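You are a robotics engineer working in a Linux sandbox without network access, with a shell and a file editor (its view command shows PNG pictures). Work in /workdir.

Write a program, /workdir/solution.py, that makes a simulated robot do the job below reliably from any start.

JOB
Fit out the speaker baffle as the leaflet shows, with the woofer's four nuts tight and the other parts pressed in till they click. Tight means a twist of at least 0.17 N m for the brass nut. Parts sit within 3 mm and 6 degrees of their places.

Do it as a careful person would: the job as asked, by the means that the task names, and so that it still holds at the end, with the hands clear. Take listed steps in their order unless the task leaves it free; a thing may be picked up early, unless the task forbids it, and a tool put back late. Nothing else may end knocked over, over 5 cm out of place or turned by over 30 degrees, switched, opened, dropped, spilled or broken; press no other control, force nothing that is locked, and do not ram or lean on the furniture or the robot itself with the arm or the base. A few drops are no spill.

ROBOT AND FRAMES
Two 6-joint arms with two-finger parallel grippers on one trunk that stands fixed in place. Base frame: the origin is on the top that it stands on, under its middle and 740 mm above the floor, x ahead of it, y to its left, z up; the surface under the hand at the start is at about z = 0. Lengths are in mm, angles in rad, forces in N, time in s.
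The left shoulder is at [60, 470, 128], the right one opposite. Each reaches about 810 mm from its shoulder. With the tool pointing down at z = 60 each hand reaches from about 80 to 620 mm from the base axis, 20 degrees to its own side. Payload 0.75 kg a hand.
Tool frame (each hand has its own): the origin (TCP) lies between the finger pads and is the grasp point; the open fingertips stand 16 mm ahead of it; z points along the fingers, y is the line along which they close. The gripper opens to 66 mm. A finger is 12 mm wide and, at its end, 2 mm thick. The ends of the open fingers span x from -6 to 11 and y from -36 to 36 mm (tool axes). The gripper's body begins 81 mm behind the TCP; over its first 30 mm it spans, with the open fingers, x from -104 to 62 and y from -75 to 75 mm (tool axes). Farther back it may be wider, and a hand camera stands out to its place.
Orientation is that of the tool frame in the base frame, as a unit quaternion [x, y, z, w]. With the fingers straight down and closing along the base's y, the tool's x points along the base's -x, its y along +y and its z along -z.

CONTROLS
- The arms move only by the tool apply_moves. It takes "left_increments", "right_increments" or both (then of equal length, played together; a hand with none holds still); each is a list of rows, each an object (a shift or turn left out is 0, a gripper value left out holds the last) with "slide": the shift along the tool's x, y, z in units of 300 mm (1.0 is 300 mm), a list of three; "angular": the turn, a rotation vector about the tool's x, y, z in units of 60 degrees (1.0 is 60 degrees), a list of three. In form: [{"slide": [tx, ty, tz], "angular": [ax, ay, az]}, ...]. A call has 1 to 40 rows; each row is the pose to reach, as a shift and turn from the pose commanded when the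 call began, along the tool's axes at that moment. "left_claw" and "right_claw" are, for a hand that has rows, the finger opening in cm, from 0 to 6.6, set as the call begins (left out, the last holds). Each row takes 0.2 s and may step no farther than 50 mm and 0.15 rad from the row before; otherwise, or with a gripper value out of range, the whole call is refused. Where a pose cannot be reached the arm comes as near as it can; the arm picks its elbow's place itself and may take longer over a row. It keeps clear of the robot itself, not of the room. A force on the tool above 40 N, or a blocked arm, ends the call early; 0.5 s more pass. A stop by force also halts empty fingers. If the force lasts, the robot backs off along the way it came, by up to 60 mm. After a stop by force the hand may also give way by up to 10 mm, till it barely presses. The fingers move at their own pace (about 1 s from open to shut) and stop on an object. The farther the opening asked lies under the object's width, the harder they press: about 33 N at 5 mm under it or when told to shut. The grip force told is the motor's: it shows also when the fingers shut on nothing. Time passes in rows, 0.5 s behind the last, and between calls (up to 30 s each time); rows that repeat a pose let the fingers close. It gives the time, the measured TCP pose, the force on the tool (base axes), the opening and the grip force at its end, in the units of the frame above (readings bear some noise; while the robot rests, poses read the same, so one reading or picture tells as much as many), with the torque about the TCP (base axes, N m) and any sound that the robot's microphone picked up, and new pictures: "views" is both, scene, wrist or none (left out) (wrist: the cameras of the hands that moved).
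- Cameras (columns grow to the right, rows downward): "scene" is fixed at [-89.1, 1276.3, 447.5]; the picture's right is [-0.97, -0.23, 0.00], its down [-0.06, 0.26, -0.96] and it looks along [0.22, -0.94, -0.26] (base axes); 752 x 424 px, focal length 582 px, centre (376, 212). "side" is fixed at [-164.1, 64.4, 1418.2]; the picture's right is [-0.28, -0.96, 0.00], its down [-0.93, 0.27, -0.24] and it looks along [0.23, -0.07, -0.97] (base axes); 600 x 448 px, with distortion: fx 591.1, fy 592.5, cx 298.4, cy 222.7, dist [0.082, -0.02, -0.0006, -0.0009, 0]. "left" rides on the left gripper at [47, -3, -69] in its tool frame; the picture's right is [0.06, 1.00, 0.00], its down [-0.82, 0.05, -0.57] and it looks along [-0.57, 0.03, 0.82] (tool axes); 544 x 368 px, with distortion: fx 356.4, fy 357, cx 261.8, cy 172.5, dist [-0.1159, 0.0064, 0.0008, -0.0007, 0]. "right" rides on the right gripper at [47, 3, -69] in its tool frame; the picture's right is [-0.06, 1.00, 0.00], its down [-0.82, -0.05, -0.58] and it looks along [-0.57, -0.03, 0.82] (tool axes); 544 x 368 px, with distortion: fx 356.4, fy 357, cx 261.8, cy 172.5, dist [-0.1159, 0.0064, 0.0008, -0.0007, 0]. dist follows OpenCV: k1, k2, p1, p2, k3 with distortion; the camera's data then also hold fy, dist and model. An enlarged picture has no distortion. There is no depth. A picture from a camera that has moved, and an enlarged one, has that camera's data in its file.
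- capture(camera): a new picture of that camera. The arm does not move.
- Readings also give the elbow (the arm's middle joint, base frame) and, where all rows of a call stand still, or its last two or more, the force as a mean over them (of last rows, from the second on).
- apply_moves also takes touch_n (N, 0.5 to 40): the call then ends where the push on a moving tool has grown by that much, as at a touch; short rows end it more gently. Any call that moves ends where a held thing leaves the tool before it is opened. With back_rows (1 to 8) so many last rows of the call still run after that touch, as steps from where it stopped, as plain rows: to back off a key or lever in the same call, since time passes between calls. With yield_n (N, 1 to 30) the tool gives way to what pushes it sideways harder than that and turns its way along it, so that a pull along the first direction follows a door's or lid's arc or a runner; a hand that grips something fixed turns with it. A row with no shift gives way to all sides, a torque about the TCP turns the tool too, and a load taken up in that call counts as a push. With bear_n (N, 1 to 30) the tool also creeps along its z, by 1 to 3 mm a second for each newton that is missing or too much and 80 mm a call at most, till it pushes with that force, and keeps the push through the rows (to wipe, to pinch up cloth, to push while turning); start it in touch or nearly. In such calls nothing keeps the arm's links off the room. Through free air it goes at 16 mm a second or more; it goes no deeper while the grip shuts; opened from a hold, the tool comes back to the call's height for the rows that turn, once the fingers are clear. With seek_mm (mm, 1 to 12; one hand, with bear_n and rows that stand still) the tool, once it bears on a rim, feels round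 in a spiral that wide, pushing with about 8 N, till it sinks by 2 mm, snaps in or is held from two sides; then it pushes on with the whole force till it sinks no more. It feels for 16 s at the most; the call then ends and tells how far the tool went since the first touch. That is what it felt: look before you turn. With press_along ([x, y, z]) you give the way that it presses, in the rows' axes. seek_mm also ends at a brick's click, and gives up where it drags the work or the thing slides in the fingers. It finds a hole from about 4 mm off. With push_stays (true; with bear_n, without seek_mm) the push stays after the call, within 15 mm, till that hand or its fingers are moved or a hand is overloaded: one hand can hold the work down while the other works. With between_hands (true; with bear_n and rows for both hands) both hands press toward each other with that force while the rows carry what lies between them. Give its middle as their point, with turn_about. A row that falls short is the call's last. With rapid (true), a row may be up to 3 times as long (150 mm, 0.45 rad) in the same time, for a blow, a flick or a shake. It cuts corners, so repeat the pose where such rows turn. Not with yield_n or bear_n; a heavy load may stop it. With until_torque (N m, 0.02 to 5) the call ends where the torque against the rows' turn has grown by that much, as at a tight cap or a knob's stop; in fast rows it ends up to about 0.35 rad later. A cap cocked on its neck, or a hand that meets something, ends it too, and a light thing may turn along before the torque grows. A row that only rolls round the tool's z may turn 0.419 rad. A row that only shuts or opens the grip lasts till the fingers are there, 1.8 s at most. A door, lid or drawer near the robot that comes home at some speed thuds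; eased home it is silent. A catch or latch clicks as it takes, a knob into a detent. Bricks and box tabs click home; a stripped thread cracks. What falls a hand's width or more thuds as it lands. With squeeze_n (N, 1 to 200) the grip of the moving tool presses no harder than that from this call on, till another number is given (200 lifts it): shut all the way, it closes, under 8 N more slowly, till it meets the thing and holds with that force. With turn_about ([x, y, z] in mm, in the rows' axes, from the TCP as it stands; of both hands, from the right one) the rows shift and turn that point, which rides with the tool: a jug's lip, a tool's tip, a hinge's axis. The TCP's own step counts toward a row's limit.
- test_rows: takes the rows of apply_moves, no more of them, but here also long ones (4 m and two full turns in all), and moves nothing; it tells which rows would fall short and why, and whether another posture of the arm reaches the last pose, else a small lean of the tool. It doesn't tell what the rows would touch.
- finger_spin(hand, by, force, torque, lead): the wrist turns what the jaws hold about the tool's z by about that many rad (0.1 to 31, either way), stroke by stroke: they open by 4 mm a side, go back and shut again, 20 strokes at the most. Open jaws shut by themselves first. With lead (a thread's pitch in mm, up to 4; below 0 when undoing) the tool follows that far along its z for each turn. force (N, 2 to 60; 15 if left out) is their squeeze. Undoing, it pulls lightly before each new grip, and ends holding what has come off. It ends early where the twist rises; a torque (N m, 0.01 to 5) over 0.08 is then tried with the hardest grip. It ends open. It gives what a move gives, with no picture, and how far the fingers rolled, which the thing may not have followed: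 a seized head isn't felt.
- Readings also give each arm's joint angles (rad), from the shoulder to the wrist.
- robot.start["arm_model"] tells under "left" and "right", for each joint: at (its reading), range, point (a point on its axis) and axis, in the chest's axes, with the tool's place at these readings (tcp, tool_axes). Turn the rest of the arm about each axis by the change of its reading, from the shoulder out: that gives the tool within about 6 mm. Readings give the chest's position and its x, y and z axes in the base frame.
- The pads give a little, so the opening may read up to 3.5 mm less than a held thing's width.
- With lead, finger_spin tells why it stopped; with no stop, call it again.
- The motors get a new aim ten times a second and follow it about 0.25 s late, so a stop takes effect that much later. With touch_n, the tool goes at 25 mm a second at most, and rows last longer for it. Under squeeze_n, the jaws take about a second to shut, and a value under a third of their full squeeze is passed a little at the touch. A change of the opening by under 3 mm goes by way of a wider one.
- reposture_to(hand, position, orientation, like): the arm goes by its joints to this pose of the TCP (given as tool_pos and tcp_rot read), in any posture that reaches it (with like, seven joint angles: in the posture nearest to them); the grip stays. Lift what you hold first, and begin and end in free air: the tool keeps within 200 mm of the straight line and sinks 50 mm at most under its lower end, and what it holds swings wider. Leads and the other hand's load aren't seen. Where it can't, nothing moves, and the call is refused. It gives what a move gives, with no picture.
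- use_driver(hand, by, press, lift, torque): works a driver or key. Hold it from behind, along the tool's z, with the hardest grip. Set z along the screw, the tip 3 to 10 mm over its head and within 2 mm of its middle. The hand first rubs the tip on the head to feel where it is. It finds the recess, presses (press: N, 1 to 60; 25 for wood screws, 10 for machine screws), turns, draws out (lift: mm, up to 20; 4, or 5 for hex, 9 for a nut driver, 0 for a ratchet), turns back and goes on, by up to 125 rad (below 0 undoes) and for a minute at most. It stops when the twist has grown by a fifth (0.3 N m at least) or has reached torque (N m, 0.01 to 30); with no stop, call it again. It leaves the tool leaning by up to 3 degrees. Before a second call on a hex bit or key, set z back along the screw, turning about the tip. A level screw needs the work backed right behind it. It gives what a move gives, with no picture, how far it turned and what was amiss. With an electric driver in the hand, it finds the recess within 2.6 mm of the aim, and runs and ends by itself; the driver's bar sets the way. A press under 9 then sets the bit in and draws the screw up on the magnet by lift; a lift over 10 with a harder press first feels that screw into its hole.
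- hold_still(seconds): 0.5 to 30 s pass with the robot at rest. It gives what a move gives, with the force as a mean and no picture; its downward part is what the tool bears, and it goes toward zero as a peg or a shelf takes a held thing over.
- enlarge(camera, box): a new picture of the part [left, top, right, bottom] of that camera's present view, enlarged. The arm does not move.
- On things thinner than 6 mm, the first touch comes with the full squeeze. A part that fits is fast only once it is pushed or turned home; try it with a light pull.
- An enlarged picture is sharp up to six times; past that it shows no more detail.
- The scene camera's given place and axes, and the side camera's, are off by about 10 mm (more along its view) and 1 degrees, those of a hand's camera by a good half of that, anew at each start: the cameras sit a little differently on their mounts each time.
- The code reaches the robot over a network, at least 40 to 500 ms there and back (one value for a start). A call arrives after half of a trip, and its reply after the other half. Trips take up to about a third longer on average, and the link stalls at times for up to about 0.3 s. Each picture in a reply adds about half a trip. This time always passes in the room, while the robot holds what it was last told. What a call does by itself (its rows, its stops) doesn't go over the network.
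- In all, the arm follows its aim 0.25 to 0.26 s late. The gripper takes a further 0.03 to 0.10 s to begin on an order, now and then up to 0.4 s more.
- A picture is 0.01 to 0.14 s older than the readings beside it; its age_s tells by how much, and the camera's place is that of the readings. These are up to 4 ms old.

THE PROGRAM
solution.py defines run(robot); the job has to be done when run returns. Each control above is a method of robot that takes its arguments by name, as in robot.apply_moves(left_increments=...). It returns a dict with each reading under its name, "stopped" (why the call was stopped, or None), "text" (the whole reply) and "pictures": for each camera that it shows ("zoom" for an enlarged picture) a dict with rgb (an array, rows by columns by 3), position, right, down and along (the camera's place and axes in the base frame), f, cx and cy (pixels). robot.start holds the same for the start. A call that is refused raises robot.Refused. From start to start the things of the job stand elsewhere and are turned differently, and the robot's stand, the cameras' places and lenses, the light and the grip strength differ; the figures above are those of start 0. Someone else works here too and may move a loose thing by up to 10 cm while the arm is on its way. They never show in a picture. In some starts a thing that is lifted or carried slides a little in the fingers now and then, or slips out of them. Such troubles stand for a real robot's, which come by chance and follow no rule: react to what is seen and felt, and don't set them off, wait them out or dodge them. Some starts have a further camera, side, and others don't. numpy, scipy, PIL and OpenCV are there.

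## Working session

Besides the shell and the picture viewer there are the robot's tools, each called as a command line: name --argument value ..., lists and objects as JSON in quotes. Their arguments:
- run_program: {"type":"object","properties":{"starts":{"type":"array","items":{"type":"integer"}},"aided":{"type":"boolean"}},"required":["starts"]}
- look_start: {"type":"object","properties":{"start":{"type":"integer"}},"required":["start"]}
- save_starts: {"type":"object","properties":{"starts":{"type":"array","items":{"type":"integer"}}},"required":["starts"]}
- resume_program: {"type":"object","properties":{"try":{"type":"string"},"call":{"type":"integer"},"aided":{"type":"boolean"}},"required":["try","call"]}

Start 0 reads:
time: 0.0
left_tool_pos: [318.7, 155.5, 269.6]
left_tcp_rot: [0.0, 1.0, 0.005, -0.003]
left_contact_force: [0.6, 0.1, 0.0]
left_moment: [0.01, -0.02, -0.01]
left_grip_width: 66.0
left_finger_force: 0.0
left_joint angles: [0.883, 0.19, 0.0, 1.185, 0.0, 1.778, 0.881]
left_elbow: [134.8, 378.6, 415.5]
right_tool_pos: [327.1, -135.6, 229.5]
right_tcp_rot: [-0.001, 1.0, -0.005, -0.004]
right_contact_force: [0.0, -0.1, -0.1]
right_moment: [0.0, -0.01, -0.01]
right_grip_width: 66.0
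right_finger_force: 0.0
right_joint angles: [0.897, 0.248, 0.0, 1.239, -0.002, 1.667, 0.895]
right_elbow: [140.7, -368.6, 403.9]
chest position: [0.1, 0.0, 128.0]
chest axes: [[1.0, 0.0, 0.0], [0.0, 1.0, 0.0], [0.0, 0.0, 1.0]]
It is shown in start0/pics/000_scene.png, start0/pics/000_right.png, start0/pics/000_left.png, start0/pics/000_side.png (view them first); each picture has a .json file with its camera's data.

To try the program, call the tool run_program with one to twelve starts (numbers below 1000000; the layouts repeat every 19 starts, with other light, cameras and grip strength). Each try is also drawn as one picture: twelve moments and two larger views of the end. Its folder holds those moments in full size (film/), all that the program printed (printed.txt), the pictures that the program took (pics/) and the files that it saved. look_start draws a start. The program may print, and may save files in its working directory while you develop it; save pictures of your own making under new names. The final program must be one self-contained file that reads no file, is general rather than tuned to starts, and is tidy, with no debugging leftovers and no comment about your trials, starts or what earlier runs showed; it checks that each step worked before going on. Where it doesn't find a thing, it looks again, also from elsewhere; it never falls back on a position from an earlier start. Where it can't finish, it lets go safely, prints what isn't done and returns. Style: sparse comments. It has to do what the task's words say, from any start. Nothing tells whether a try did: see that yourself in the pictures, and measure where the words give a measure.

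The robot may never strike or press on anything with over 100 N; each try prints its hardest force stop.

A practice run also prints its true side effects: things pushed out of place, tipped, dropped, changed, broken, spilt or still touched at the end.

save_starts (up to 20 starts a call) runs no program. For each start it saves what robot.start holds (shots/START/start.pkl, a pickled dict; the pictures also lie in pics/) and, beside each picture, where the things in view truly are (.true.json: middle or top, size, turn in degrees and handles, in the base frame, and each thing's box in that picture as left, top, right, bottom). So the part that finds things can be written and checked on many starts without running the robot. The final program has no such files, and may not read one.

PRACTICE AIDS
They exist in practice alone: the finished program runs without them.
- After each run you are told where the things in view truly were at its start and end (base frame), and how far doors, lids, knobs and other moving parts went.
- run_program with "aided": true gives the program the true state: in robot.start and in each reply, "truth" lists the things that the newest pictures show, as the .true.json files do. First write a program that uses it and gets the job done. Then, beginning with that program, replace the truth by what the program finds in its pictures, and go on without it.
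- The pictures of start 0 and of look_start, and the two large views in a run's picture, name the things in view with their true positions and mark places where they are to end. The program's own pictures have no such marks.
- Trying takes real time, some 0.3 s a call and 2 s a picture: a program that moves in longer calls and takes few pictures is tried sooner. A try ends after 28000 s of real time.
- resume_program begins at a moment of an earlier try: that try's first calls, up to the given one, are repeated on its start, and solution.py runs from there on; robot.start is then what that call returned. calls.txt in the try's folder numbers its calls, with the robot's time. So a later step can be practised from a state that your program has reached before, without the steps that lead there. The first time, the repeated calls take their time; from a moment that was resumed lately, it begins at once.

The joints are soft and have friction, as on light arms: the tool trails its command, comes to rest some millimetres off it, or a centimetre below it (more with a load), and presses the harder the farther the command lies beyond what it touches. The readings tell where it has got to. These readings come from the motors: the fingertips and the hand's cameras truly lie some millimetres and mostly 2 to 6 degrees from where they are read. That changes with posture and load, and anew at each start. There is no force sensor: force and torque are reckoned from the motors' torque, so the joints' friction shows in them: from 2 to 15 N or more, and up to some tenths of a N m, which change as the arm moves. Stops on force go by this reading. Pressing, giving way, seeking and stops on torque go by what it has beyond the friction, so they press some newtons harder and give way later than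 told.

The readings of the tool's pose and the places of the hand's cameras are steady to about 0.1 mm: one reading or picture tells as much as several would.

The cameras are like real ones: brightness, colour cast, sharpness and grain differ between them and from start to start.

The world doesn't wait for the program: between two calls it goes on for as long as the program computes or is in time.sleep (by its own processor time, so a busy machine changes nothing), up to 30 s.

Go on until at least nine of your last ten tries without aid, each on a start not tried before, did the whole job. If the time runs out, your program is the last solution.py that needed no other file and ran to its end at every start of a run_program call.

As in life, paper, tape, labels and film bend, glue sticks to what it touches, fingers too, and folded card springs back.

```bash
cd /workdir; ls -laR . | head -60; nproc; free -g; python3 -c "import sys, numpy, scipy, cv2, PIL; print(sys.version, numpy.__version__, scipy.__version__, cv2.__version__, PIL.__version__)"
```

```text
.:
total 16
drwxr-xr-x  4 agent agent 4096 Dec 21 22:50 .
drwxr-xr-x 22 root  root  4096 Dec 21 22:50 ..
drwxr-xr-x  2 agent agent 4096 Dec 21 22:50 pics
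drwxr-xr-x  3 agent agent 4096 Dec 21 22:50 start0

./pics:
total 8
drwxr-xr-x 2 agent agent 4096 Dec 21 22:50 .
drwxr-xr-x 4 agent agent 4096 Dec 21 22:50 ..

./start0:
total 12
drwxr-xr-x 3 agent agent 4096 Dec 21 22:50 .
drwxr-xr-x 4 agent agent 4096 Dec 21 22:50 ..
drwxr-xr-x 2 agent agent 4096 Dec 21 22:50 pics

./start0/pics:
total 1296
drwxr-xr-x 2 agent agent   4096 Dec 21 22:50 .
drwxr-xr-x 3 agent agent   4096 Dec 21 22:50 ..
-rw-r--r-- 1 agent agent    274 Jan  1  1970 000_left.json
-rw-r--r-- 1 agent agent 248705 Jan  1  1970 000_left.png
-rw-r--r-- 1 agent agent    277 Jan  1  1970 000_right.json
-rw-r--r-- 1 agent agent 245918 Jan  1  1970 000_right.png
-rw-r--r-- 1 agent agent    197 Jan  1  1970 000_scene.json
-rw-r--r-- 1 agent agent 427493 Jan  1  1970 000_scene.png
-rw-r--r-- 1 agent agent    273 Jan  1  1970 000_side.json
-rw-r--r-- 1 agent agent 369020 Jan  1  1970 000_side.png
2
               total        used        free      shared  buff/cache   available
Mem:               3           0           3           0           0           3
Swap:              0           0           0
3.13.15 (main, Aug  5 2026, 12:25:43) [GCC 15.3.0] 2.3.5 1.16.1 4.12.0 12.3.0
```

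View /workdir/start0/pics/000_scene.png

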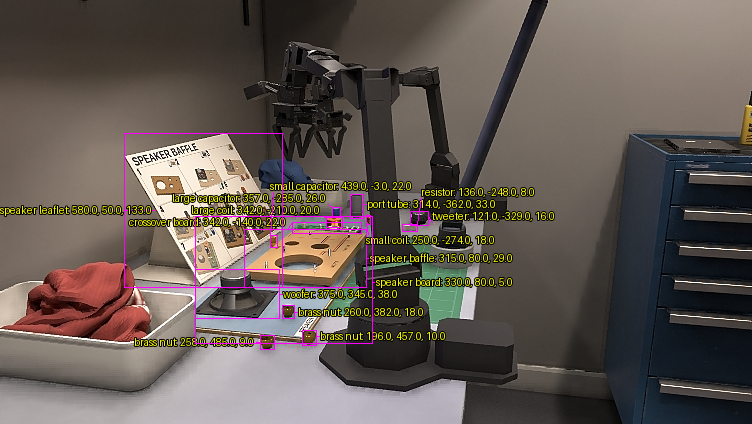

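View /workdir/start0/pics/000_right.png

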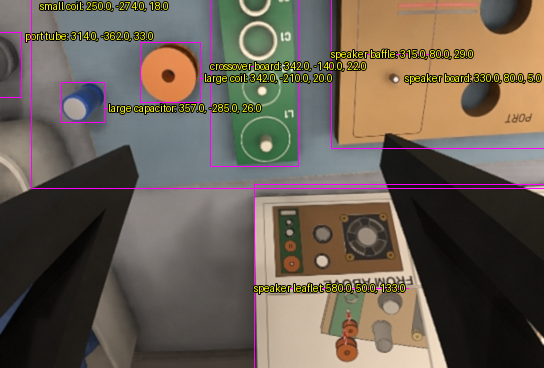

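View /workdir/start0/pics/000_left.png

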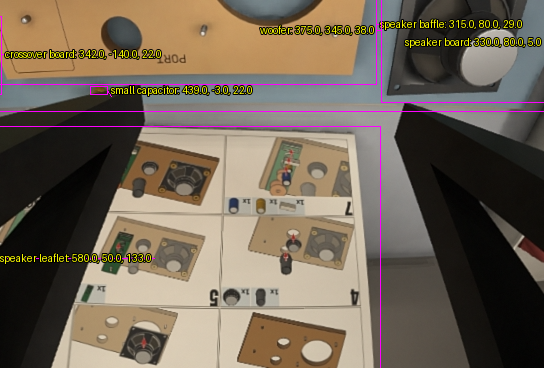

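View /workdir/start0/pics/000_side.png

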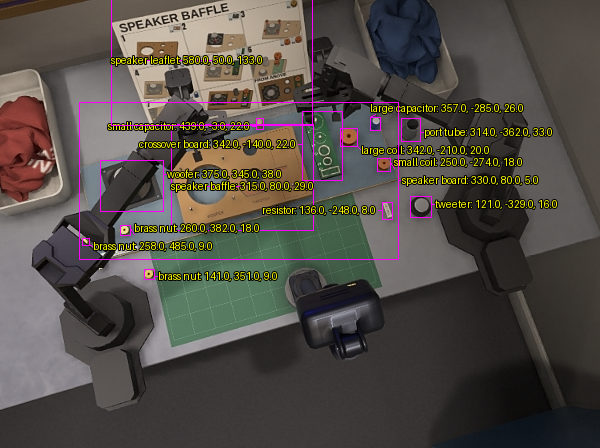

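save_starts --starts '[0,1,2,3,4,5,6,7,8,9,10,11,12,13,14,15,16,17,18]'

```text
shots/0: start.pkl, pics/000_scene.true.json, pics/000_right.true.json, pics/000_left.true.json, pics/000_side.true.json
shots/1: start.pkl, pics/000_scene.true.json, pics/000_right.true.json, pics/000_left.true.json, pics/000_side.true.json
shots/2: start.pkl, pics/000_scene.true.json, pics/000_right.true.json, pics/000_left.true.json, pics/000_side.true.json
shots/3: start.pkl, pics/000_scene.true.json, pics/000_right.true.json, pics/000_left.true.json, pics/000_side.true.json
shots/4: start.pkl, pics/000_scene.true.json, pics/000_right.true.json, pics/000_left.true.json, pics/000_side.true.json
shots/5: start.pkl, pics/000_scene.true.json, pics/000_right.true.json, pics/000_left.true.json, pics/000_side.true.json
shots/6: start.pkl, pics/000_scene.true.json, pics/000_right.true.json, pics/000_left.true.json, pics/000_side.true.json
shots/7: start.pkl, pics/000_scene.true.json, pics/000_right.true.json, pics/000_left.true.json, pics/000_side.true.json
shots/8: start.pkl, pics/000_scene.true.json, pics/000_right.true.json, pics/000_left.true.json, pics/000_side.true.json
shots/9: start.pkl, pics/000_scene.true.json, pics/000_right.true.json, pics/000_left.true.json, pics/000_side.true.json
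shots/10: start.pkl, pics/000_scene.true.json, pics/000_right.true.json, pics/000_left.true.json, pics/000_side.true.json
shots/11: start.pkl, pics/000_scene.true.json, pics/000_right.true.json, pics/000_left.true.json, pics/000_side.true.json
shots/12: start.pkl, pics/000_scene.true.json, pics/000_right.true.json, pics/000_left.true.json, pics/000_side.true.json
shots/13: start.pkl, pics/000_scene.true.json, pics/000_right.true.json, pics/000_left.true.json, pics/000_side.true.json
shots/14: start.pkl, pics/000_scene.true.json, pics/000_right.true.json, pics/000_left.true.json, pics/000_side.true.json
shots/15: start.pkl, pics/000_scene.true.json, pics/000_right.true.json, pics/000_left.true.json, pics/000_side.true.json
shots/16: start.pkl, pics/000_scene.true.json, pics/000_right.true.json, pics/000_left.true.json, pics/000_side.true.json
shots/17: start.pkl, pics/000_scene.true.json, pics/000_right.true.json, pics/000_left.true.json, pics/000_side.true.json
shots/18: start.pkl, pics/000_scene.true.json, pics/000_right.true.json, pics/000_left.true.json, pics/000_side.true.json
```

```bash
cd /workdir; cat start0/pics/*.json; ls -R shots | head -40
```

```text
{"position": [272.2, 152.2, 338.7], "right": [-0.0602, 0.9982, 0.0101], "down": [0.8214, 0.0438, 0.5688], "along": [0.5673, 0.0425, -0.8224], "f": 356.4, "cx": 261.8, "cy": 172.5, "fy": 357.0, "dist": [-0.1159, 0.0064, 0.0008, -0.0007, 0], "model": "radial", "age_s": 0.077}{"position": [280.5, -132.9, 298.3], "right": [0.0576, 0.9982, -0.0119], "down": [0.8208, -0.0406, 0.5698], "along": [0.5684, -0.0426, -0.8217], "f": 356.4, "cx": 261.8, "cy": 172.5, "fy": 357.0, "dist": [-0.1159, 0.0064, 0.0008, -0.0007, 0], "model": "radial", "age_s": 0.097}{"position": [-89.1, 1276.3, 447.5], "right": [-0.9735, -0.2289, 0.0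], "down": [-0.0606, 0.2576, -0.9644], "along": [0.2207, -0.9388, -0.2646], "f": 582.5, "cx": 376.0, "cy": 212.0, "age_s": 0.075}{"position": [-164.1, 64.4, 1418.2], "right": [-0.2807, -0.9598, 0.0], "down": [-0.9321, 0.2726, -0.2387], "along": [0.2291, -0.067, -0.9711], "f": 591.1, "cx": 298.4, "cy": 222.7, "fy": 592.5, "dist": [0.082, -0.02, -0.0006, -0.0009, 0], "model": "radial", "age_s": 0.074}shots:
0
1
10
11
12
13
14
15
16
17
18
2
3
4
5
6
7
8
9

shots/0:
pics
start.pkl

shots/0/pics:
000_left.json
000_left.png
000_left.true.json
000_right.json
000_right.png
000_right.true.json
000_scene.json
000_scene.png
000_scene.true.json
000_side.json
000_side.png
000_side.true.json

shots/1:
```

```bash
cd /workdir; cat shots/0/pics/000_side.true.json; echo; python3 -c "
import pickle
d=pickle.load(open('shots/0/start.pkl','rb'))
for k,v in d.items():
    if k=='pictures':
        for c,p in v.items():
            print(c,{a:(b.shape if a=='rgb' else b) for a,b in p.items()})
    else: print(k, repr(v))
"
```

```text
{"time_s": 0.0, "things": [{"name": "speaker baffle", "centre": [315.0, 80.0, 29.0], "size": [320.0, 190.0, 40.0], "yaw": -90.0, "tilt": 0, "foot_top_z": [9.0, 49.0], "box": [171, 124, 313, 230]}, {"name": "woofer", "centre": [375.0, 345.0, 38.0], "size": [124.0, 124.0, 58.0], "yaw": -86.0, "tilt": 0, "foot_top_z": [9.0, 67.0], "box": [100, 160, 163, 211]}, {"name": "brass nut", "centre": [196.0, 457.0, 10.0], "size": [22.0, 22.0, 17.0], "yaw": -167.0, "tilt": 10, "foot_top_z": [-1.0, 20.0]}, {"name": "brass nut", "centre": [141.0, 351.0, 9.0], "size": [22.0, 22.0, 17.0], "yaw": 54.0, "tilt": 0, "foot_top_z": [0.0, 17.0], "box": [144, 269, 154, 279]}, {"name": "brass nut", "centre": [258.0, 485.0, 9.0], "size": [22.0, 22.0, 17.0], "yaw": -165.0, "tilt": 0, "foot_top_z":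 [0.0, 17.0], "box": [82, 238, 89, 245]}, {"name": "brass nut", "centre": [260.0, 382.0, 18.0], "size": [22.0, 22.0, 17.0], "yaw": -78.0, "tilt": 0, "foot_top_z": [9.0, 26.0], "box": [120, 225, 130, 235]}, {"name": "tweeter", "centre": [121.0, -329.0, 16.0], "size": [52.0, 52.0, 31.0], "yaw": -14.0, "tilt": 0, "foot_top_z": [0.0, 31.0], "box": [410, 196, 431, 217]}, {"name": "port tube", "centre": [314.0, -362.0, 33.0], "size": [40.0, 38.0, 66.0], "yaw": -6.0, "tilt": 0, "foot_top_z": [0.0, 66.0], "box": [401, 118, 420, 141]}, {"name": "crossover board", "centre": [342.0, -140.0, 22.0], "size": [54.0, 174.0, 26.0], "yaw": -90.0, "tilt": 0, "foot_top_z": [9.0, 35.0], "box": [302, 111, 342, 180]}, {"name": "large coil", "centre": [342.0, -210.0, 20.0], "size": [42.0, 42.0, 22.0], "yaw": -90.0, "tilt": 0, "foot_top_z": [9.0, 31.0], "box": [340, 128, 357, 146]}, {"name": "small coil", "centre": [250.0, -274.0, 18.0], "size": [30.0, 30.0, 18.0], "yaw": -165.0, "tilt": 0, "foot_top_z": [9.0, 27.0], "box": [377, 158, 390, 171]}, {"name": "large capacitor", "centre": [357.0, -285.0, 26.0], "size": [22.0, 22.0, 34.0], "yaw": 50.0, "tilt": 0, "foot_top_z": [9.0, 43.0], "box": [370, 117, 380, 130]}, {"name": "small capacitor", "centre": [439.0, -3.0, 22.0], "size": [16.0, 16.0, 26.0], "yaw": 18.0, "tilt": 0, "foot_top_z": [9.0, 35.0], "box": [256, 118, 263, 129]}, {"name": "resistor", "centre": [136.0, -248.0, 8.0], "size": [40.0, 12.0, 15.0], "yaw": 1.0, "tilt": 0, "foot_top_z": [0.0, 15.0], "box": [382, 202, 392, 219]}, {"name": "speaker board", "centre": [330.0, 80.0, 5.0], "size": [760.0, 250.0, 9.0], "yaw": -90.0, "tilt": 0, "foot_top_z": [0.0, 9.0], "box": [79, 102, 398, 259]}, {"name": "speaker leaflet", "centre": [580.0, 50.0, 133.0], "size": [420.0, 193.0, 265.0], "yaw": -93.0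, "tilt": 0, "foot_top_z": [0.0, 265.0], "box": [111, -6, 312, 125]}]}
stopped None
text 'time: 0.0\nleft_tool_pos: [318.7, 155.5, 269.6]\nleft_tcp_rot: [0.0, 1.0, 0.005, -0.003]\nleft_contact_force: [0.6, 0.1, 0.0]\nleft_moment: [0.01, -0.02, -0.01]\nleft_grip_width: 66.0\nleft_finger_force: 0.0\nleft_joint angles: [0.883, 0.19, 0.0, 1.185, 0.0, 1.778, 0.881]\nleft_elbow: [134.8, 378.6, 415.5]\nright_tool_pos: [327.1, -135.6, 229.5]\nright_tcp_rot: [-0.001, 1.0, -0.005, -0.004]\nright_contact_force: [0.0, -0.1, -0.1]\nright_moment: [0.0, -0.01, -0.01]\nright_grip_width: 66.0\nright_finger_force: 0.0\nright_joint angles: [0.897, 0.248, 0.0, 1.239, -0.002, 1.667, 0.895]\nright_elbow: [140.7, -368.6, 403.9]\nchest position: [0.1, 0.0, 128.0]\nchest axes: [[1.0, 0.0, 0.0], [0.0, 1.0, 0.0], [0.0, 0.0, 1.0]]'
time 0.0
left_tool_pos [318.7, 155.5, 269.6]
left_tcp_rot [0.0, 1.0, 0.005, -0.003]
left_contact_force [0.6, 0.1, 0.0]
left_moment [0.01, -0.02, -0.01]
left_grip_width 66.0
left_finger_force 0.0
left_joint angles [0.883, 0.19, 0.0, 1.185, 0.0, 1.778, 0.881]
left_elbow [134.8, 378.6, 415.5]
right_tool_pos [327.1, -135.6, 229.5]
right_tcp_rot [-0.001, 1.0, -0.005, -0.004]
right_contact_force [0.0, -0.1, -0.1]
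right_moment [0.0, -0.01, -0.01]
right_grip_width 66.0
right_finger_force 0.0
right_joint angles [0.897, 0.248, 0.0, 1.239, -0.002, 1.667, 0.895]
right_elbow [140.7, -368.6, 403.9]
chest position [0.1, 0.0, 128.0]
chest axes [[1.0, 0.0, 0.0], [0.0, 1.0, 0.0], [0.0, 0.0, 1.0]]
scene {'position': array([ -89.1, 1276.3,  447.5]), 'right': array([-0.9735, -0.2289,  0.    ]), 'down': array([-0.0606,  0.2576, -0.9644]), 'along': array([ 0.2207, -0.9388, -0.2646]), 'f': 582.5, 'cx': 376.0, 'cy': 212.0, 'age_s': 0.075, 'rgb': (424, 752, 3)}
right {'position': array([ 280.5, -132.9,  298.3]), 'right': array([ 0.0576,  0.9982, -0.0119]), 'down': array([ 0.8208, -0.0406,  0.5698]), 'along': array([ 0.5684, -0.0426, -0.8217]), 'f': 356.4, 'cx': 261.8, 'cy': 172.5, 'fy': 357.0, 'dist': array([-0.1159,  0.0064,  0.0008, -0.0007,  0.    ]), 'model': 'radial', 'age_s': 0.097, 'rgb': (368, 544, 3)}
left {'position': array([272.2, 152.2, 338.7]), 'right': array([-0.0602,  0.9982,  0.0101]), 'down': array([0.8214, 0.0438, 0.5688]), 'along': array([ 0.5673,  0.0425, -0.8224]), 'f': 356.4, 'cx': 261.8, 'cy': 172.5, 'fy': 357.0, 'dist': array([-0.1159,  0.0064,  0.0008, -0.0007,  0.    ]), 'model': 'radial', 'age_s': 0.077, 'rgb': (368, 544, 3)}
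side {'position': array([-164.1,   64.4, 1418.2]), 'right': array([-0.2807, -0.9598,  0.    ]), 'down': array([-0.9321,  0.2726, -0.2387]), 'along': array([ 0.2291, -0.067 , -0.9711]), 'f': 591.1, 'cx': 298.4, 'cy': 222.7, 'fy': 592.5, 'dist': array([ 0.082 , -0.02  , -0.0006, -0.0009,  0.    ]), 'model': 'radial', 'age_s': 0.074, 'rgb': (448, 600, 3)}
arm_model {'left': {'at': [0.88244, 0.19111, 0.0, 1.18543, 0.00035, 1.77832, 0.88139], 'range': [[-3.05433, 3.05433], [-1.81514, 1.22173], [0.0, 0.0], [0.03491, 3.10669], [-3.05433, 3.05433], [-1.8326, 2.19911], [-3.05433, 3.05433]], 'point': [[60.0, 470.0, -48.0], [60.0, 470.0, 0.0], [60.0, 470.0, 0.0], [133.3, 380.8, 283.3], [258.0, 229.3, 321.9], [320.3, 153.5, 341.2], [319.4, 154.6, 236.4]], 'axis': [[0.0, 0.0, -1.0], [0.7723, 0.6353, 0.0], [0.0, 0.0, 0.0], [0.7723, 0.6353, 0.0], [-0.6233, 0.7578, -0.193], [0.7723, 0.6352, -0.0003], [0.0086, -0.01, 0.9999]], 'slides': [False, False, False, False, False, False, False], 'tcp': [318.7, 155.5, 141.5], 'tool_axes': [[-1.0, 0.0003, 0.0078], [0.0004, 1.0, 0.01], [-0.0078, 0.01, -0.9999]]}, 'right': {'at': [0.89745, 0.24853, 0.0, 1.23918, -0.00105, 1.66696, 0.895], 'range': [[-3.05433, 3.05433], [-1.81514, 1.22173], [0.0, 0.0], [0.03491, 3.10669], [-3.05433, 3.05433], [-1.8326, 2.19911], [-3.05433, 3.05433]], 'point': [[60.0, -470.0, -48.0], [60.0, -470.0, 0.0], [60.0, -470.0, 0.0], [142.0, -367.2, 276.2], [266.3, -211.4, 292.8], [328.5, -133.5, 301.1], [327.7, -134.6, 196.3]], 'axis': [[0.0, 0.0, 1.0], [-0.7817, 0.6236, 0.0], [0.0, 0.0, 0.0], [-0.7817, 0.6236, 0.0], [0.6215, 0.779, 0.083], [-0.7817, 0.6237, -0.0011], [-0.0073, -0.0109, -0.9999]], 'slides': [False, False, False, False, False, False, False], 'tcp': [327.1, -135.7, 101.3], 'tool_axes': [[-1.0, -0.0014, 0.0066],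 [-0.0015, 0.9999, -0.0109], [-0.0065, -0.0109, -0.9999]]}}
```

```bash
cd /workdir; python3 -c "
import pickle,json,glob
for s in range(19):
    d=pickle.load(open(f'shots/{s}/start.pkl','rb'))
    print(s, [(c,p['rgb'].shape[:2],[round(x) for x in p['position']],round(p['f'])) for c,p in d['pictures'].items()], d['left_tool_pos'], d['right_tool_pos'])
"
```

```text
0 [('scene', (424, 752), [-89, 1276, 448], 582), ('right', (368, 544), [280, -133, 298], 356), ('left', (368, 544), [272, 152, 339], 356), ('side', (448, 600), [-164, 64, 1418], 591)] [318.7, 155.5, 269.6] [327.1, -135.6, 229.5]
1 [('scene', (424, 752), [542, 860, 435], 562), ('right', (368, 544), [310, -304, 359], 356), ('left', (368, 544), [299, 77, 298], 356), ('side', (448, 600), [-281, -572, 723], 533)] [345.2, 80.3, 228.4] [357.3, -306.2, 289.8]
2 [('scene', (424, 752), [444, 868, 389], 505), ('right', (368, 544), [236, -211, 363], 356), ('left', (368, 544), [244, 6, 297], 356), ('side', (448, 600), [-122, 172, 1377], 591)] [290.2, 9.6, 227.8] [281.9, -214.9, 294.3]
3 [('scene', (424, 752), [-428, 909, 540], 544), ('right', (368, 544), [300, -76, 297], 356), ('left', (368, 544), [305, 281, 331], 356), ('side', (448, 600), [-185, -41, 1138], 478)] [351.7, 284.3, 261.8] [345.5, -79.1, 228.6]
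4 [('scene', (424, 752), [530, 1051, 392], 582), ('right', (368, 544), [305, -40, 298], 356), ('left', (368, 544), [264, 278, 405], 356), ('side', (448, 600), [-375, 783, 1204], 591)] [309.8, 281.3, 335.9] [351.6, -43.6, 228.6]
5 [('scene', (424, 752), [39, 926, 513], 512), ('right', (368, 544), [320, -201, 298], 356), ('left', (368, 544), [292, 101, 298], 356), ('side', (448, 600), [240, 160, 1111], 482)] [338.9, 104.0, 229.4] [365.5, -203.1, 230.8]
6 [('scene', (424, 752), [531, 825, 354], 546), ('right', (368, 544), [252, -291, 421], 356), ('left', (368, 544), [244, 6, 297], 356), ('side', (448, 600), [-10, -59, 1045], 504)] [289.9, 9.6, 227.9] [297.9, -294.5, 352.6]
7 [('scene', (424, 752), [498, 1104, 664], 582), ('right', (368, 544), [305, -413, 364], 356), ('left', (368, 544), [244, -3, 297], 356), ('side', (448, 600), [37, -326, 1066], 474)] [290.0, 0.1, 228.1] [351.2, -415.2, 294.8]
8 [('scene', (424, 752), [-239, 919, 570], 582), ('right', (368, 544), [296, -83, 298], 356), ('left', (368, 544), [265, 166, 300], 356), ('side', (448, 600), [-172, 306, 1424], 591)] [311.4, 168.9, 230.3] [343.7, -86.4, 228.8]
9 [('scene', (424, 752), [-394, 645, 552], 582), ('right', (368, 544), [266, -400, 423], 356), ('left', (368, 544), [350, 466, 274], 356), ('side', (448, 600), [-62, 111, 1156], 445)] [395.7, 469.6, 204.5] [312.4, -403.8, 354.1]
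10 [('scene', (424, 752), [-639, 786, 712], 582), ('right', (368, 544), [249, -456, 402], 356), ('left', (368, 544), [349, 468, 274], 356), ('side', (448, 600), [222, -7, 1210], 436)] [395.7, 470.7, 204.6] [295.5, -457.9, 333.4]
11 [('scene', (424, 752), [-160, 1190, 651], 582), ('right', (368, 544), [244, -198, 349], 356), ('left', (368, 544), [232, 80, 341], 356), ('side', (448, 600), [321, 220, 1117], 421)] [278.1, 84.1, 271.9] [290.6, -202.7, 280.1]
12 [('scene', (424, 752), [344, 908, 418], 582), ('right', (368, 544), [287, -402, 341], 356), ('left', (368, 544), [351, 467, 336], 356), ('side', (448, 600), [-60, 30, 1183], 435)] [397.3, 470.0, 267.0] [334.3, -405.2, 271.7]
13 [('scene', (424, 752), [-719, 885, 652], 582), ('right', (368, 544), [288, -384, 363], 356), ('left', (368, 544), [351, 467, 358], 356), ('side', (448, 600), [-64, -458, 1192], 385)] [397.2, 469.8, 288.9] [334.4, -387.9, 293.9]
14 [('scene', (424, 752), [152, 855, 360], 563), ('right', (368, 544), [282, -255, 360], 356), ('left', (368, 544), [305, 44, 298], 356), ('side', (448, 600), [-234, -25, 1380], 591)] [351.2, 48.1, 228.6] [329.7, -258.0, 291.2]
15 [('scene', (424, 752), [593, 836, 429], 582), ('right', (368, 544), [261, -445, 330], 356), ('left', (368, 544), [350, 468, 324], 356), ('side', (448, 600), [-36, 206, 1124], 442)] [396.1, 470.5, 254.8] [307.3, -448.0, 260.7]
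16 [('scene', (424, 752), [-634, 1037, 526], 582), ('right', (368, 544), [300, -69, 298], 356), ('left', (368, 544), [314, 208, 300], 356), ('side', (448, 600), [-82, 359, 1404], 591)] [361.2, 211.6, 230.8] [346.6, -71.3, 228.7]
17 [('scene', (424, 752), [367, 919, 345], 582), ('right', (368, 544), [243, -431, 330], 356), ('left', (368, 544), [350, 468, 326], 356), ('side', (448, 600), [-198, 550, 937], 543)] [396.4, 471.1, 256.8] [289.8, -433.2, 261.4]
18 [('scene', (424, 752), [339, 1107, 472], 508), ('right', (368, 544), [350, -466, 274], 356), ('left', (368, 544), [308, 463, 346], 356), ('side', (448, 600), [-48, -21, 1204], 414)] [354.5, 465.9, 276.6] [396.2, -470.2, 205.0]
```

```bash
cd /workdir; mkdir -p tmp; cat > tools_m.py <<'E'
import pickle,json,glob,cv2,numpy as np
def truth(s):
    out={}
    for c in ['side','scene','left','right']:
        try: t=json.load(open(f'shots/{s}/pics/000_{c}.true.json'))
        except: continue
        for th in t['things']:
            out[(th['name'],tuple(th['centre']))]=th
    return list(out.values())
E
python3 -c "
from tools_m import *
for s in range(19):
    print('---',s)
    for t in sorted(truth(s),key=lambda t:t['name']): print('  ',t['name'],t['centre'],t['size'],t['yaw'],t['tilt'],t['foot_top_z'], {k:v for k,v in t.items() if k not in ('name','centre','size','yaw','tilt','foot_top_z','box')} or '')
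" > tmp/truth.txt; head -130 tmp/truth.txt
```

```text
--- 0
   brass nut [196.0, 457.0, 10.0] [22.0, 22.0, 17.0] -167.0 10 [-1.0, 20.0] 
   brass nut [141.0, 351.0, 9.0] [22.0, 22.0, 17.0] 54.0 0 [0.0, 17.0] 
   brass nut [258.0, 485.0, 9.0] [22.0, 22.0, 17.0] -165.0 0 [0.0, 17.0] 
   brass nut [260.0, 382.0, 18.0] [22.0, 22.0, 17.0] -78.0 0 [9.0, 26.0] 
   crossover board [342.0, -140.0, 22.0] [54.0, 174.0, 26.0] -90.0 0 [9.0, 35.0] 
   large capacitor [357.0, -285.0, 26.0] [22.0, 22.0, 34.0] 50.0 0 [9.0, 43.0] 
   large coil [342.0, -210.0, 20.0] [42.0, 42.0, 22.0] -90.0 0 [9.0, 31.0] 
   port tube [314.0, -362.0, 33.0] [40.0, 38.0, 66.0] -6.0 0 [0.0, 66.0] 
   resistor [136.0, -248.0, 8.0] [40.0, 12.0, 15.0] 1.0 0 [0.0, 15.0] 
   small capacitor [439.0, -3.0, 22.0] [16.0, 16.0, 26.0] 18.0 0 [9.0, 35.0] 
   small coil [250.0, -274.0, 18.0] [30.0, 30.0, 18.0] -165.0 0 [9.0, 27.0] 
   speaker baffle [315.0, 80.0, 29.0] [320.0, 190.0, 40.0] -90.0 0 [9.0, 49.0] 
   speaker board [330.0, 80.0, 5.0] [760.0, 250.0, 9.0] -90.0 0 [0.0, 9.0] 
   speaker leaflet [580.0, 50.0, 133.0] [420.0, 193.0, 265.0] -93.0 0 [0.0, 265.0] 
   tweeter [121.0, -329.0, 16.0] [52.0, 52.0, 31.0] -14.0 0 [0.0, 31.0] 
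   woofer [375.0, 345.0, 38.0] [124.0, 124.0, 58.0] -86.0 0 [9.0, 67.0] 
--- 1
   brass nut [477.0, 150.0, 11.0] [22.0, 22.0, 17.0] -87.0 90 [-5.0, 26.0] 
   brass nut [196.0, 389.0, 10.0] [22.0, 22.0, 17.0] -9.0 9 [-1.0, 20.0] 
   brass nut [316.0, 465.0, 9.0] [22.0, 22.0, 17.0] -83.0 0 [0.0, 17.0] 
   brass nut [288.0, 390.0, 18.0] [22.0, 22.0, 17.0] -157.0 0 [9.0, 26.0] 
   crossover board [342.0, -190.0, 22.0] [54.0, 174.0, 26.0] -90.0 0 [9.0, 35.0] 
   large capacitor [237.0, -440.0, 17.0] [22.0, 22.0, 34.0] 165.0 0 [0.0, 34.0] 
   large coil [342.0, -260.0, 20.0] [42.0, 42.0, 22.0] -90.0 0 [9.0, 31.0] 
   port tube [393.0, -338.0, 42.0] [40.0, 38.0, 66.0] -83.0 0 [9.0, 75.0] 
   resistor [182.0, -324.0, 6.0] [40.0, 12.0, 15.0] -66.0 90 [0.0, 12.0] 
   small capacitor [166.0, -366.0, 13.0] [16.0, 16.0, 26.0] -60.0 0 [0.0, 26.0] 
   small coil [273.0, -368.0, 9.0] [30.0, 30.0, 18.0] -169.0 0 [0.0, 18.0] 
   speaker baffle [315.0, 30.0, 29.0] [320.0, 190.0, 40.0] -90.0 0 [9.0, 49.0] 
   speaker board [330.0, 30.0, 5.0] [760.0, 250.0, 9.0] -90.0 0 [0.0, 9.0] 
   speaker leaflet [599.0, 50.0, 133.0] [420.0, 193.0, 265.0] -92.0 0 [0.0, 265.0] 
   tweeter [413.0, -265.0, 25.0] [52.0, 52.0, 31.0] -90.0 0 [9.0, 40.0] 
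   woofer [375.0, 295.0, 38.0] [124.0, 124.0, 58.0] -86.0 0 [9.0, 67.0] 
--- 2
   brass nut [128.0, 54.0, 9.0] [22.0, 22.0, 17.0] 87.0 0 [0.0, 17.0] 
   brass nut [268.0, 431.0, 9.0] [22.0, 22.0, 17.0] -26.0 0 [0.0, 17.0] 
   brass nut [83.0, 348.0, 9.0] [22.0, 22.0, 17.0] 20.0 0 [0.0, 17.0] 
   brass nut [230.0, 386.0, 18.0] [22.0, 22.0, 17.0] -118.0 0 [9.0, 26.0] 
   crossover board [292.0, -190.0, 22.0] [54.0, 174.0, 26.0] -90.0 0 [9.0, 35.0] 
   large capacitor [435.0, -135.0, 11.0] [22.0, 22.0, 34.0] 91.0 90 [-4.0, 26.0] 
   large coil [238.0, -364.0, 16.0] [42.0, 42.0, 22.0] 42.0 16 [-3.0, 35.0] 
   port tube [315.0, -325.0, 42.0] [40.0, 38.0, 66.0] -90.0 0 [9.0, 75.0] 
   resistor [163.0, -369.0, 6.0] [40.0, 12.0, 15.0] -152.0 90 [0.0, 12.0] 
   small capacitor [10.0, -306.0, 13.0] [16.0, 16.0, 26.0] 118.0 0 [0.0, 26.0] 
   small coil [253.0, -257.0, 18.0] [30.0, 30.0, 18.0] -128.0 0 [9.0, 27.0] 
   speaker baffle [265.0, 30.0, 29.0] [320.0, 190.0, 40.0] -90.0 0 [9.0, 49.0] 
   speaker board [280.0, 30.0, 5.0] [760.0, 250.0, 9.0] -90.0 0 [0.0, 9.0] 
   speaker leaflet [556.0, -5.0, 133.0] [420.0, 193.0, 265.0] -90.0 0 [0.0, 265.0] 
   tweeter [363.0, -265.0, 25.0] [52.0, 52.0, 31.0] -90.0 0 [9.0, 40.0] 
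   woofer [325.0, 295.0, 38.0] [124.0, 124.0, 58.0] -86.0 0 [9.0, 67.0] 
--- 3
   brass nut [197.0, 478.0, 18.0] [22.0, 22.0, 17.0] -2.0 0 [9.0, 26.0] 
   brass nut [65.0, 607.0, 9.0] [22.0, 22.0, 17.0] 178.0 0 [0.0, 17.0] 
   brass nut [389.0, 272.0, 18.0] [22.0, 22.0, 17.0] -170.0 0 [9.0, 26.0] 
   brass nut [247.0, 555.0, 18.0] [22.0, 22.0, 17.0] 121.0 0 [9.0, 26.0] 
   crossover board [292.0, -40.0, 22.0] [54.0, 174.0, 26.0] -90.0 0 [9.0, 35.0] 
   large capacitor [245.0, -168.0, 26.0] [22.0, 22.0, 34.0] -90.0 0 [9.0, 43.0] 
   large coil [250.0, -314.0, 11.0] [42.0, 42.0, 22.0] 149.0 0 [0.0, 22.0] 
   port tube [33.0, -198.0, 33.0] [40.0, 38.0, 66.0] -129.0 0 [0.0, 66.0] 
   resistor [303.0, -184.0, 17.0] [40.0, 12.0, 15.0] 159.0 0 [9.0, 24.0] 
   small capacitor [192.0, -226.0, 13.0] [16.0, 16.0, 26.0] -140.0 0 [0.0, 26.0] 
   small coil [302.0, -135.0, 18.0] [30.0, 30.0, 18.0] -127.0 0 [9.0, 27.0] 
   speaker baffle [265.0, 180.0, 29.0] [320.0, 190.0, 40.0] -90.0 0 [9.0, 49.0] 
   speaker board [280.0, 180.0, 5.0] [760.0, 250.0, 9.0] -90.0 0 [0.0, 9.0] 
   speaker leaflet [534.0, 215.0, 133.0] [420.0, 193.0, 265.0] -93.0 0 [0.0, 265.0] 
   tweeter [363.0, -115.0, 25.0] [52.0, 52.0, 31.0] -90.0 0 [9.0, 40.0] 
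   woofer [325.0, 445.0, 38.0] [124.0, 124.0, 58.0] -86.0 0 [9.0, 67.0] 
--- 4
   brass nut [274.0, 474.0, 18.0] [22.0, 22.0, 17.0] -124.0 0 [9.0, 26.0] 
   brass nut [167.0, 608.0, 9.0] [22.0, 22.0, 17.0] 11.0 0 [0.0, 17.0] 
   brass nut [215.0, 555.0, 18.0] [22.0, 22.0, 17.0] -1.0 0 [9.0, 26.0] 
   brass nut [327.0, 542.0, 18.0] [22.0, 22.0, 17.0] 109.0 0 [9.0, 26.0] 
   crossover board [342.0, -40.0, 22.0] [54.0, 174.0, 26.0] -90.0 0 [9.0, 35.0] 
   large capacitor [338.0, -195.0, 26.0] [22.0, 22.0, 34.0] 39.0 0 [9.0, 43.0] 
   large coil [244.0, -280.0, 11.0] [42.0, 42.0, 22.0] 130.0 0 [0.0, 22.0] 
   port tube [249.0, -180.0, 42.0] [40.0, 38.0, 66.0] 77.0 0 [9.0, 75.0] 
   resistor [70.0, -184.0, 8.0] [40.0, 12.0, 15.0] -97.0 0 [0.0, 15.0] 
   small capacitor [451.0, 60.0, 22.0] [16.0, 16.0, 26.0] -50.0 0 [9.0, 35.0] 
   small coil [119.0, -162.0, 9.0] [30.0, 30.0, 18.0] 118.0 0 [0.0, 18.0] 
   speaker baffle [315.0, 180.0, 29.0] [320.0, 190.0, 40.0] -90.0 0 [9.0, 49.0] 
   speaker board [330.0, 180.0, 5.0] [760.0, 250.0, 9.0] -90.0 0 [0.0, 9.0] 
   speaker leaflet [590.0, 196.0, 133.0] [420.0, 193.0, 265.0] -90.0 0 [0.0, 265.0] 
   tweeter [413.0, -115.0, 25.0] [52.0, 52.0, 31.0] -90.0 0 [9.0, 40.0] 
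   woofer [375.0, 445.0, 38.0] [124.0, 124.0, 58.0] -86.0 0 [9.0, 67.0] 
--- 5
   brass nut [469.0, 70.0, 9.0] [22.0, 22.0, 17.0] 68.0 0 [0.0, 17.0] 
   brass nut [213.0, 373.0, 18.0] [22.0, 22.0, 17.0] 145.0 0 [9.0, 26.0] 
   brass nut [220.0, 521.0, 9.0] [22.0, 22.0, 17.0] 46.0 0 [0.0, 17.0] 
   brass nut [225.0, 477.0, 9.0] [22.0, 22.0, 17.0] 4.0 0 [0.0, 17.0] 
   crossover board [342.0, -140.0, 22.0] [54.0, 174.0, 26.0] -90.0 0 [9.0, 35.0] 
   large capacitor [259.0, -321.0, 17.0] [22.0, 22.0, 34.0] 151.0 0 [0.0, 34.0] 
   large coil [305.0, -207.0, 20.0] [42.0, 42.0, 22.0] 167.0 0 [9.0, 31.0] 
   port tube [118.0, -317.0, 19.0] [40.0, 38.0, 66.0] -83.0 94 [-10.0, 48.0] 
   resistor [227.0, -203.0, 17.0] [40.0, 12.0, 15.0] -87.0 0 [9.0, 24.0] 
   small capacitor [258.0, -362.0, 13.0] [16.0, 16.0, 26.0] -154.0 0 [0.0, 26.0] 
   small coil [252.0, -269.0, 18.0] [30.0, 30.0, 18.0] 70.0 0 [9.0, 27.0] 
   speaker baffle [315.0, 80.0, 29.0] [320.0, 190.0, 40.0] -90.0 0 [9.0, 49.0] 
   speaker board [330.0, 80.0, 5.0] [760.0, 250.0, 9.0] -90.0 0 [0.0, 9.0] 
   speaker leaflet [595.0, 80.0, 133.0] [420.0, 193.0, 265.0] -90.0 0 [0.0, 265.0] 
   tweeter [413.0, -215.0, 25.0] [52.0, 52.0, 31.0] -90.0 0 [9.0, 40.0] 
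   woofer [375.0, 345.0, 38.0] [124.0, 124.0, 58.0] -86.0 0 [9.0, 67.0] 
--- 6
   brass nut [452.0, 225.0, 18.0] [22.0, 22.0, 17.0] -29.0 0 [9.0, 26.0] 
   brass nut [143.0, 160.0, 9.0] [22.0, 22.0, 17.0] -64.0 0 [0.0, 17.0] 
   brass nut [215.0, 419.0, 18.0] [22.0, 22.0, 17.0] -2.0 0 [9.0, 26.0] 
   brass nut [102.0, 360.0, 9.0] [22.0, 22.0, 17.0] 102.0 0 [0.0, 17.0] 
   crossover board [342.0, -140.0, 22.0] [54.0, 174.0, 26.0] -90.0 0 [9.0, 35.0] 
   large capacitor [448.0, -70.0, 26.0] [22.0, 22.0, 34.0] -167.0 0 [9.0, 43.0] 
   large coil [255.0, -348.0, 11.0] [42.0, 42.0, 22.0] 119.0 0 [0.0, 22.0] 
   port tube [327.0, -324.0, 33.0] [40.0, 38.0, 66.0] -137.0 0 [0.0, 66.0] 
   resistor [124.0, -363.0, 8.0] [40.0, 12.0, 15.0] -179.0 0 [0.0, 15.0] 
   small capacitor [254.0, -283.0, 22.0] [16.0, 16.0, 26.0] -31.0 0 [9.0, 35.0] 
   small coil [153.0, -271.0, 9.0] [30.0, 30.0, 18.0] -26.0 0 [0.0, 18.0] 
   speaker baffle [315.0, 80.0, 29.0] [320.0, 190.0, 40.0] -90.0 0 [9.0, 49.0] 
   speaker board [330.0, 80.0, 5.0] [760.0, 250.0, 9.0] -90.0 0 [0.0, 9.0] 
   speaker leaflet [591.0, 114.0, 133.0] [420.0, 193.0, 265.0] -89.0 0 [0.0, 265.0] 
   tweeter [337.0, -235.0, 25.0] [52.0, 52.0, 31.0] 75.0 0 [9.0, 40.0] 
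   woofer [375.0, 345.0, 38.0] [124.0, 124.0, 58.0] -86.0 0 [9.0, 67.0] 
--- 7Traceback (most recent call last):
  File "<string>", line 5, in <module>
    for t in sorted(truth(s),key=lambda t:t['name']): print('  ',t['name'],t['centre'],t['size'],t['yaw'],t['tilt'],t['foot_top_z'], {k:v for k,v in t.items() if k not in ('name','centre','size','yaw','tilt','foot_top_z','box')} or '')
                                                                                       ~^^^^^^^^
KeyError: 'size'
```

```bash
cd /workdir; python3 -c "
from tools_m import *
for g,rng in enumerate([range(0,6),range(6,12),range(12,19)]):
    ims=[]
    for s in rng:
        d=pickle.load(open(f'shots/{s}/start.pkl','rb'))
        im=d['pictures']['side']['rgb'][:,:,::-1].copy()
        cv2.putText(im,str(s),(5,25),0,0.9,(0,255,255),2)
        ims.append(im)
    while len(ims)%3: ims.append(np.zeros_like(ims[0]))
    cv2.imwrite(f'tmp/side{g}.png',np.vstack([np.hstack(ims[i:i+3]) for i in range(0,len(ims),3)]))
"
```

```text
(no output)
```

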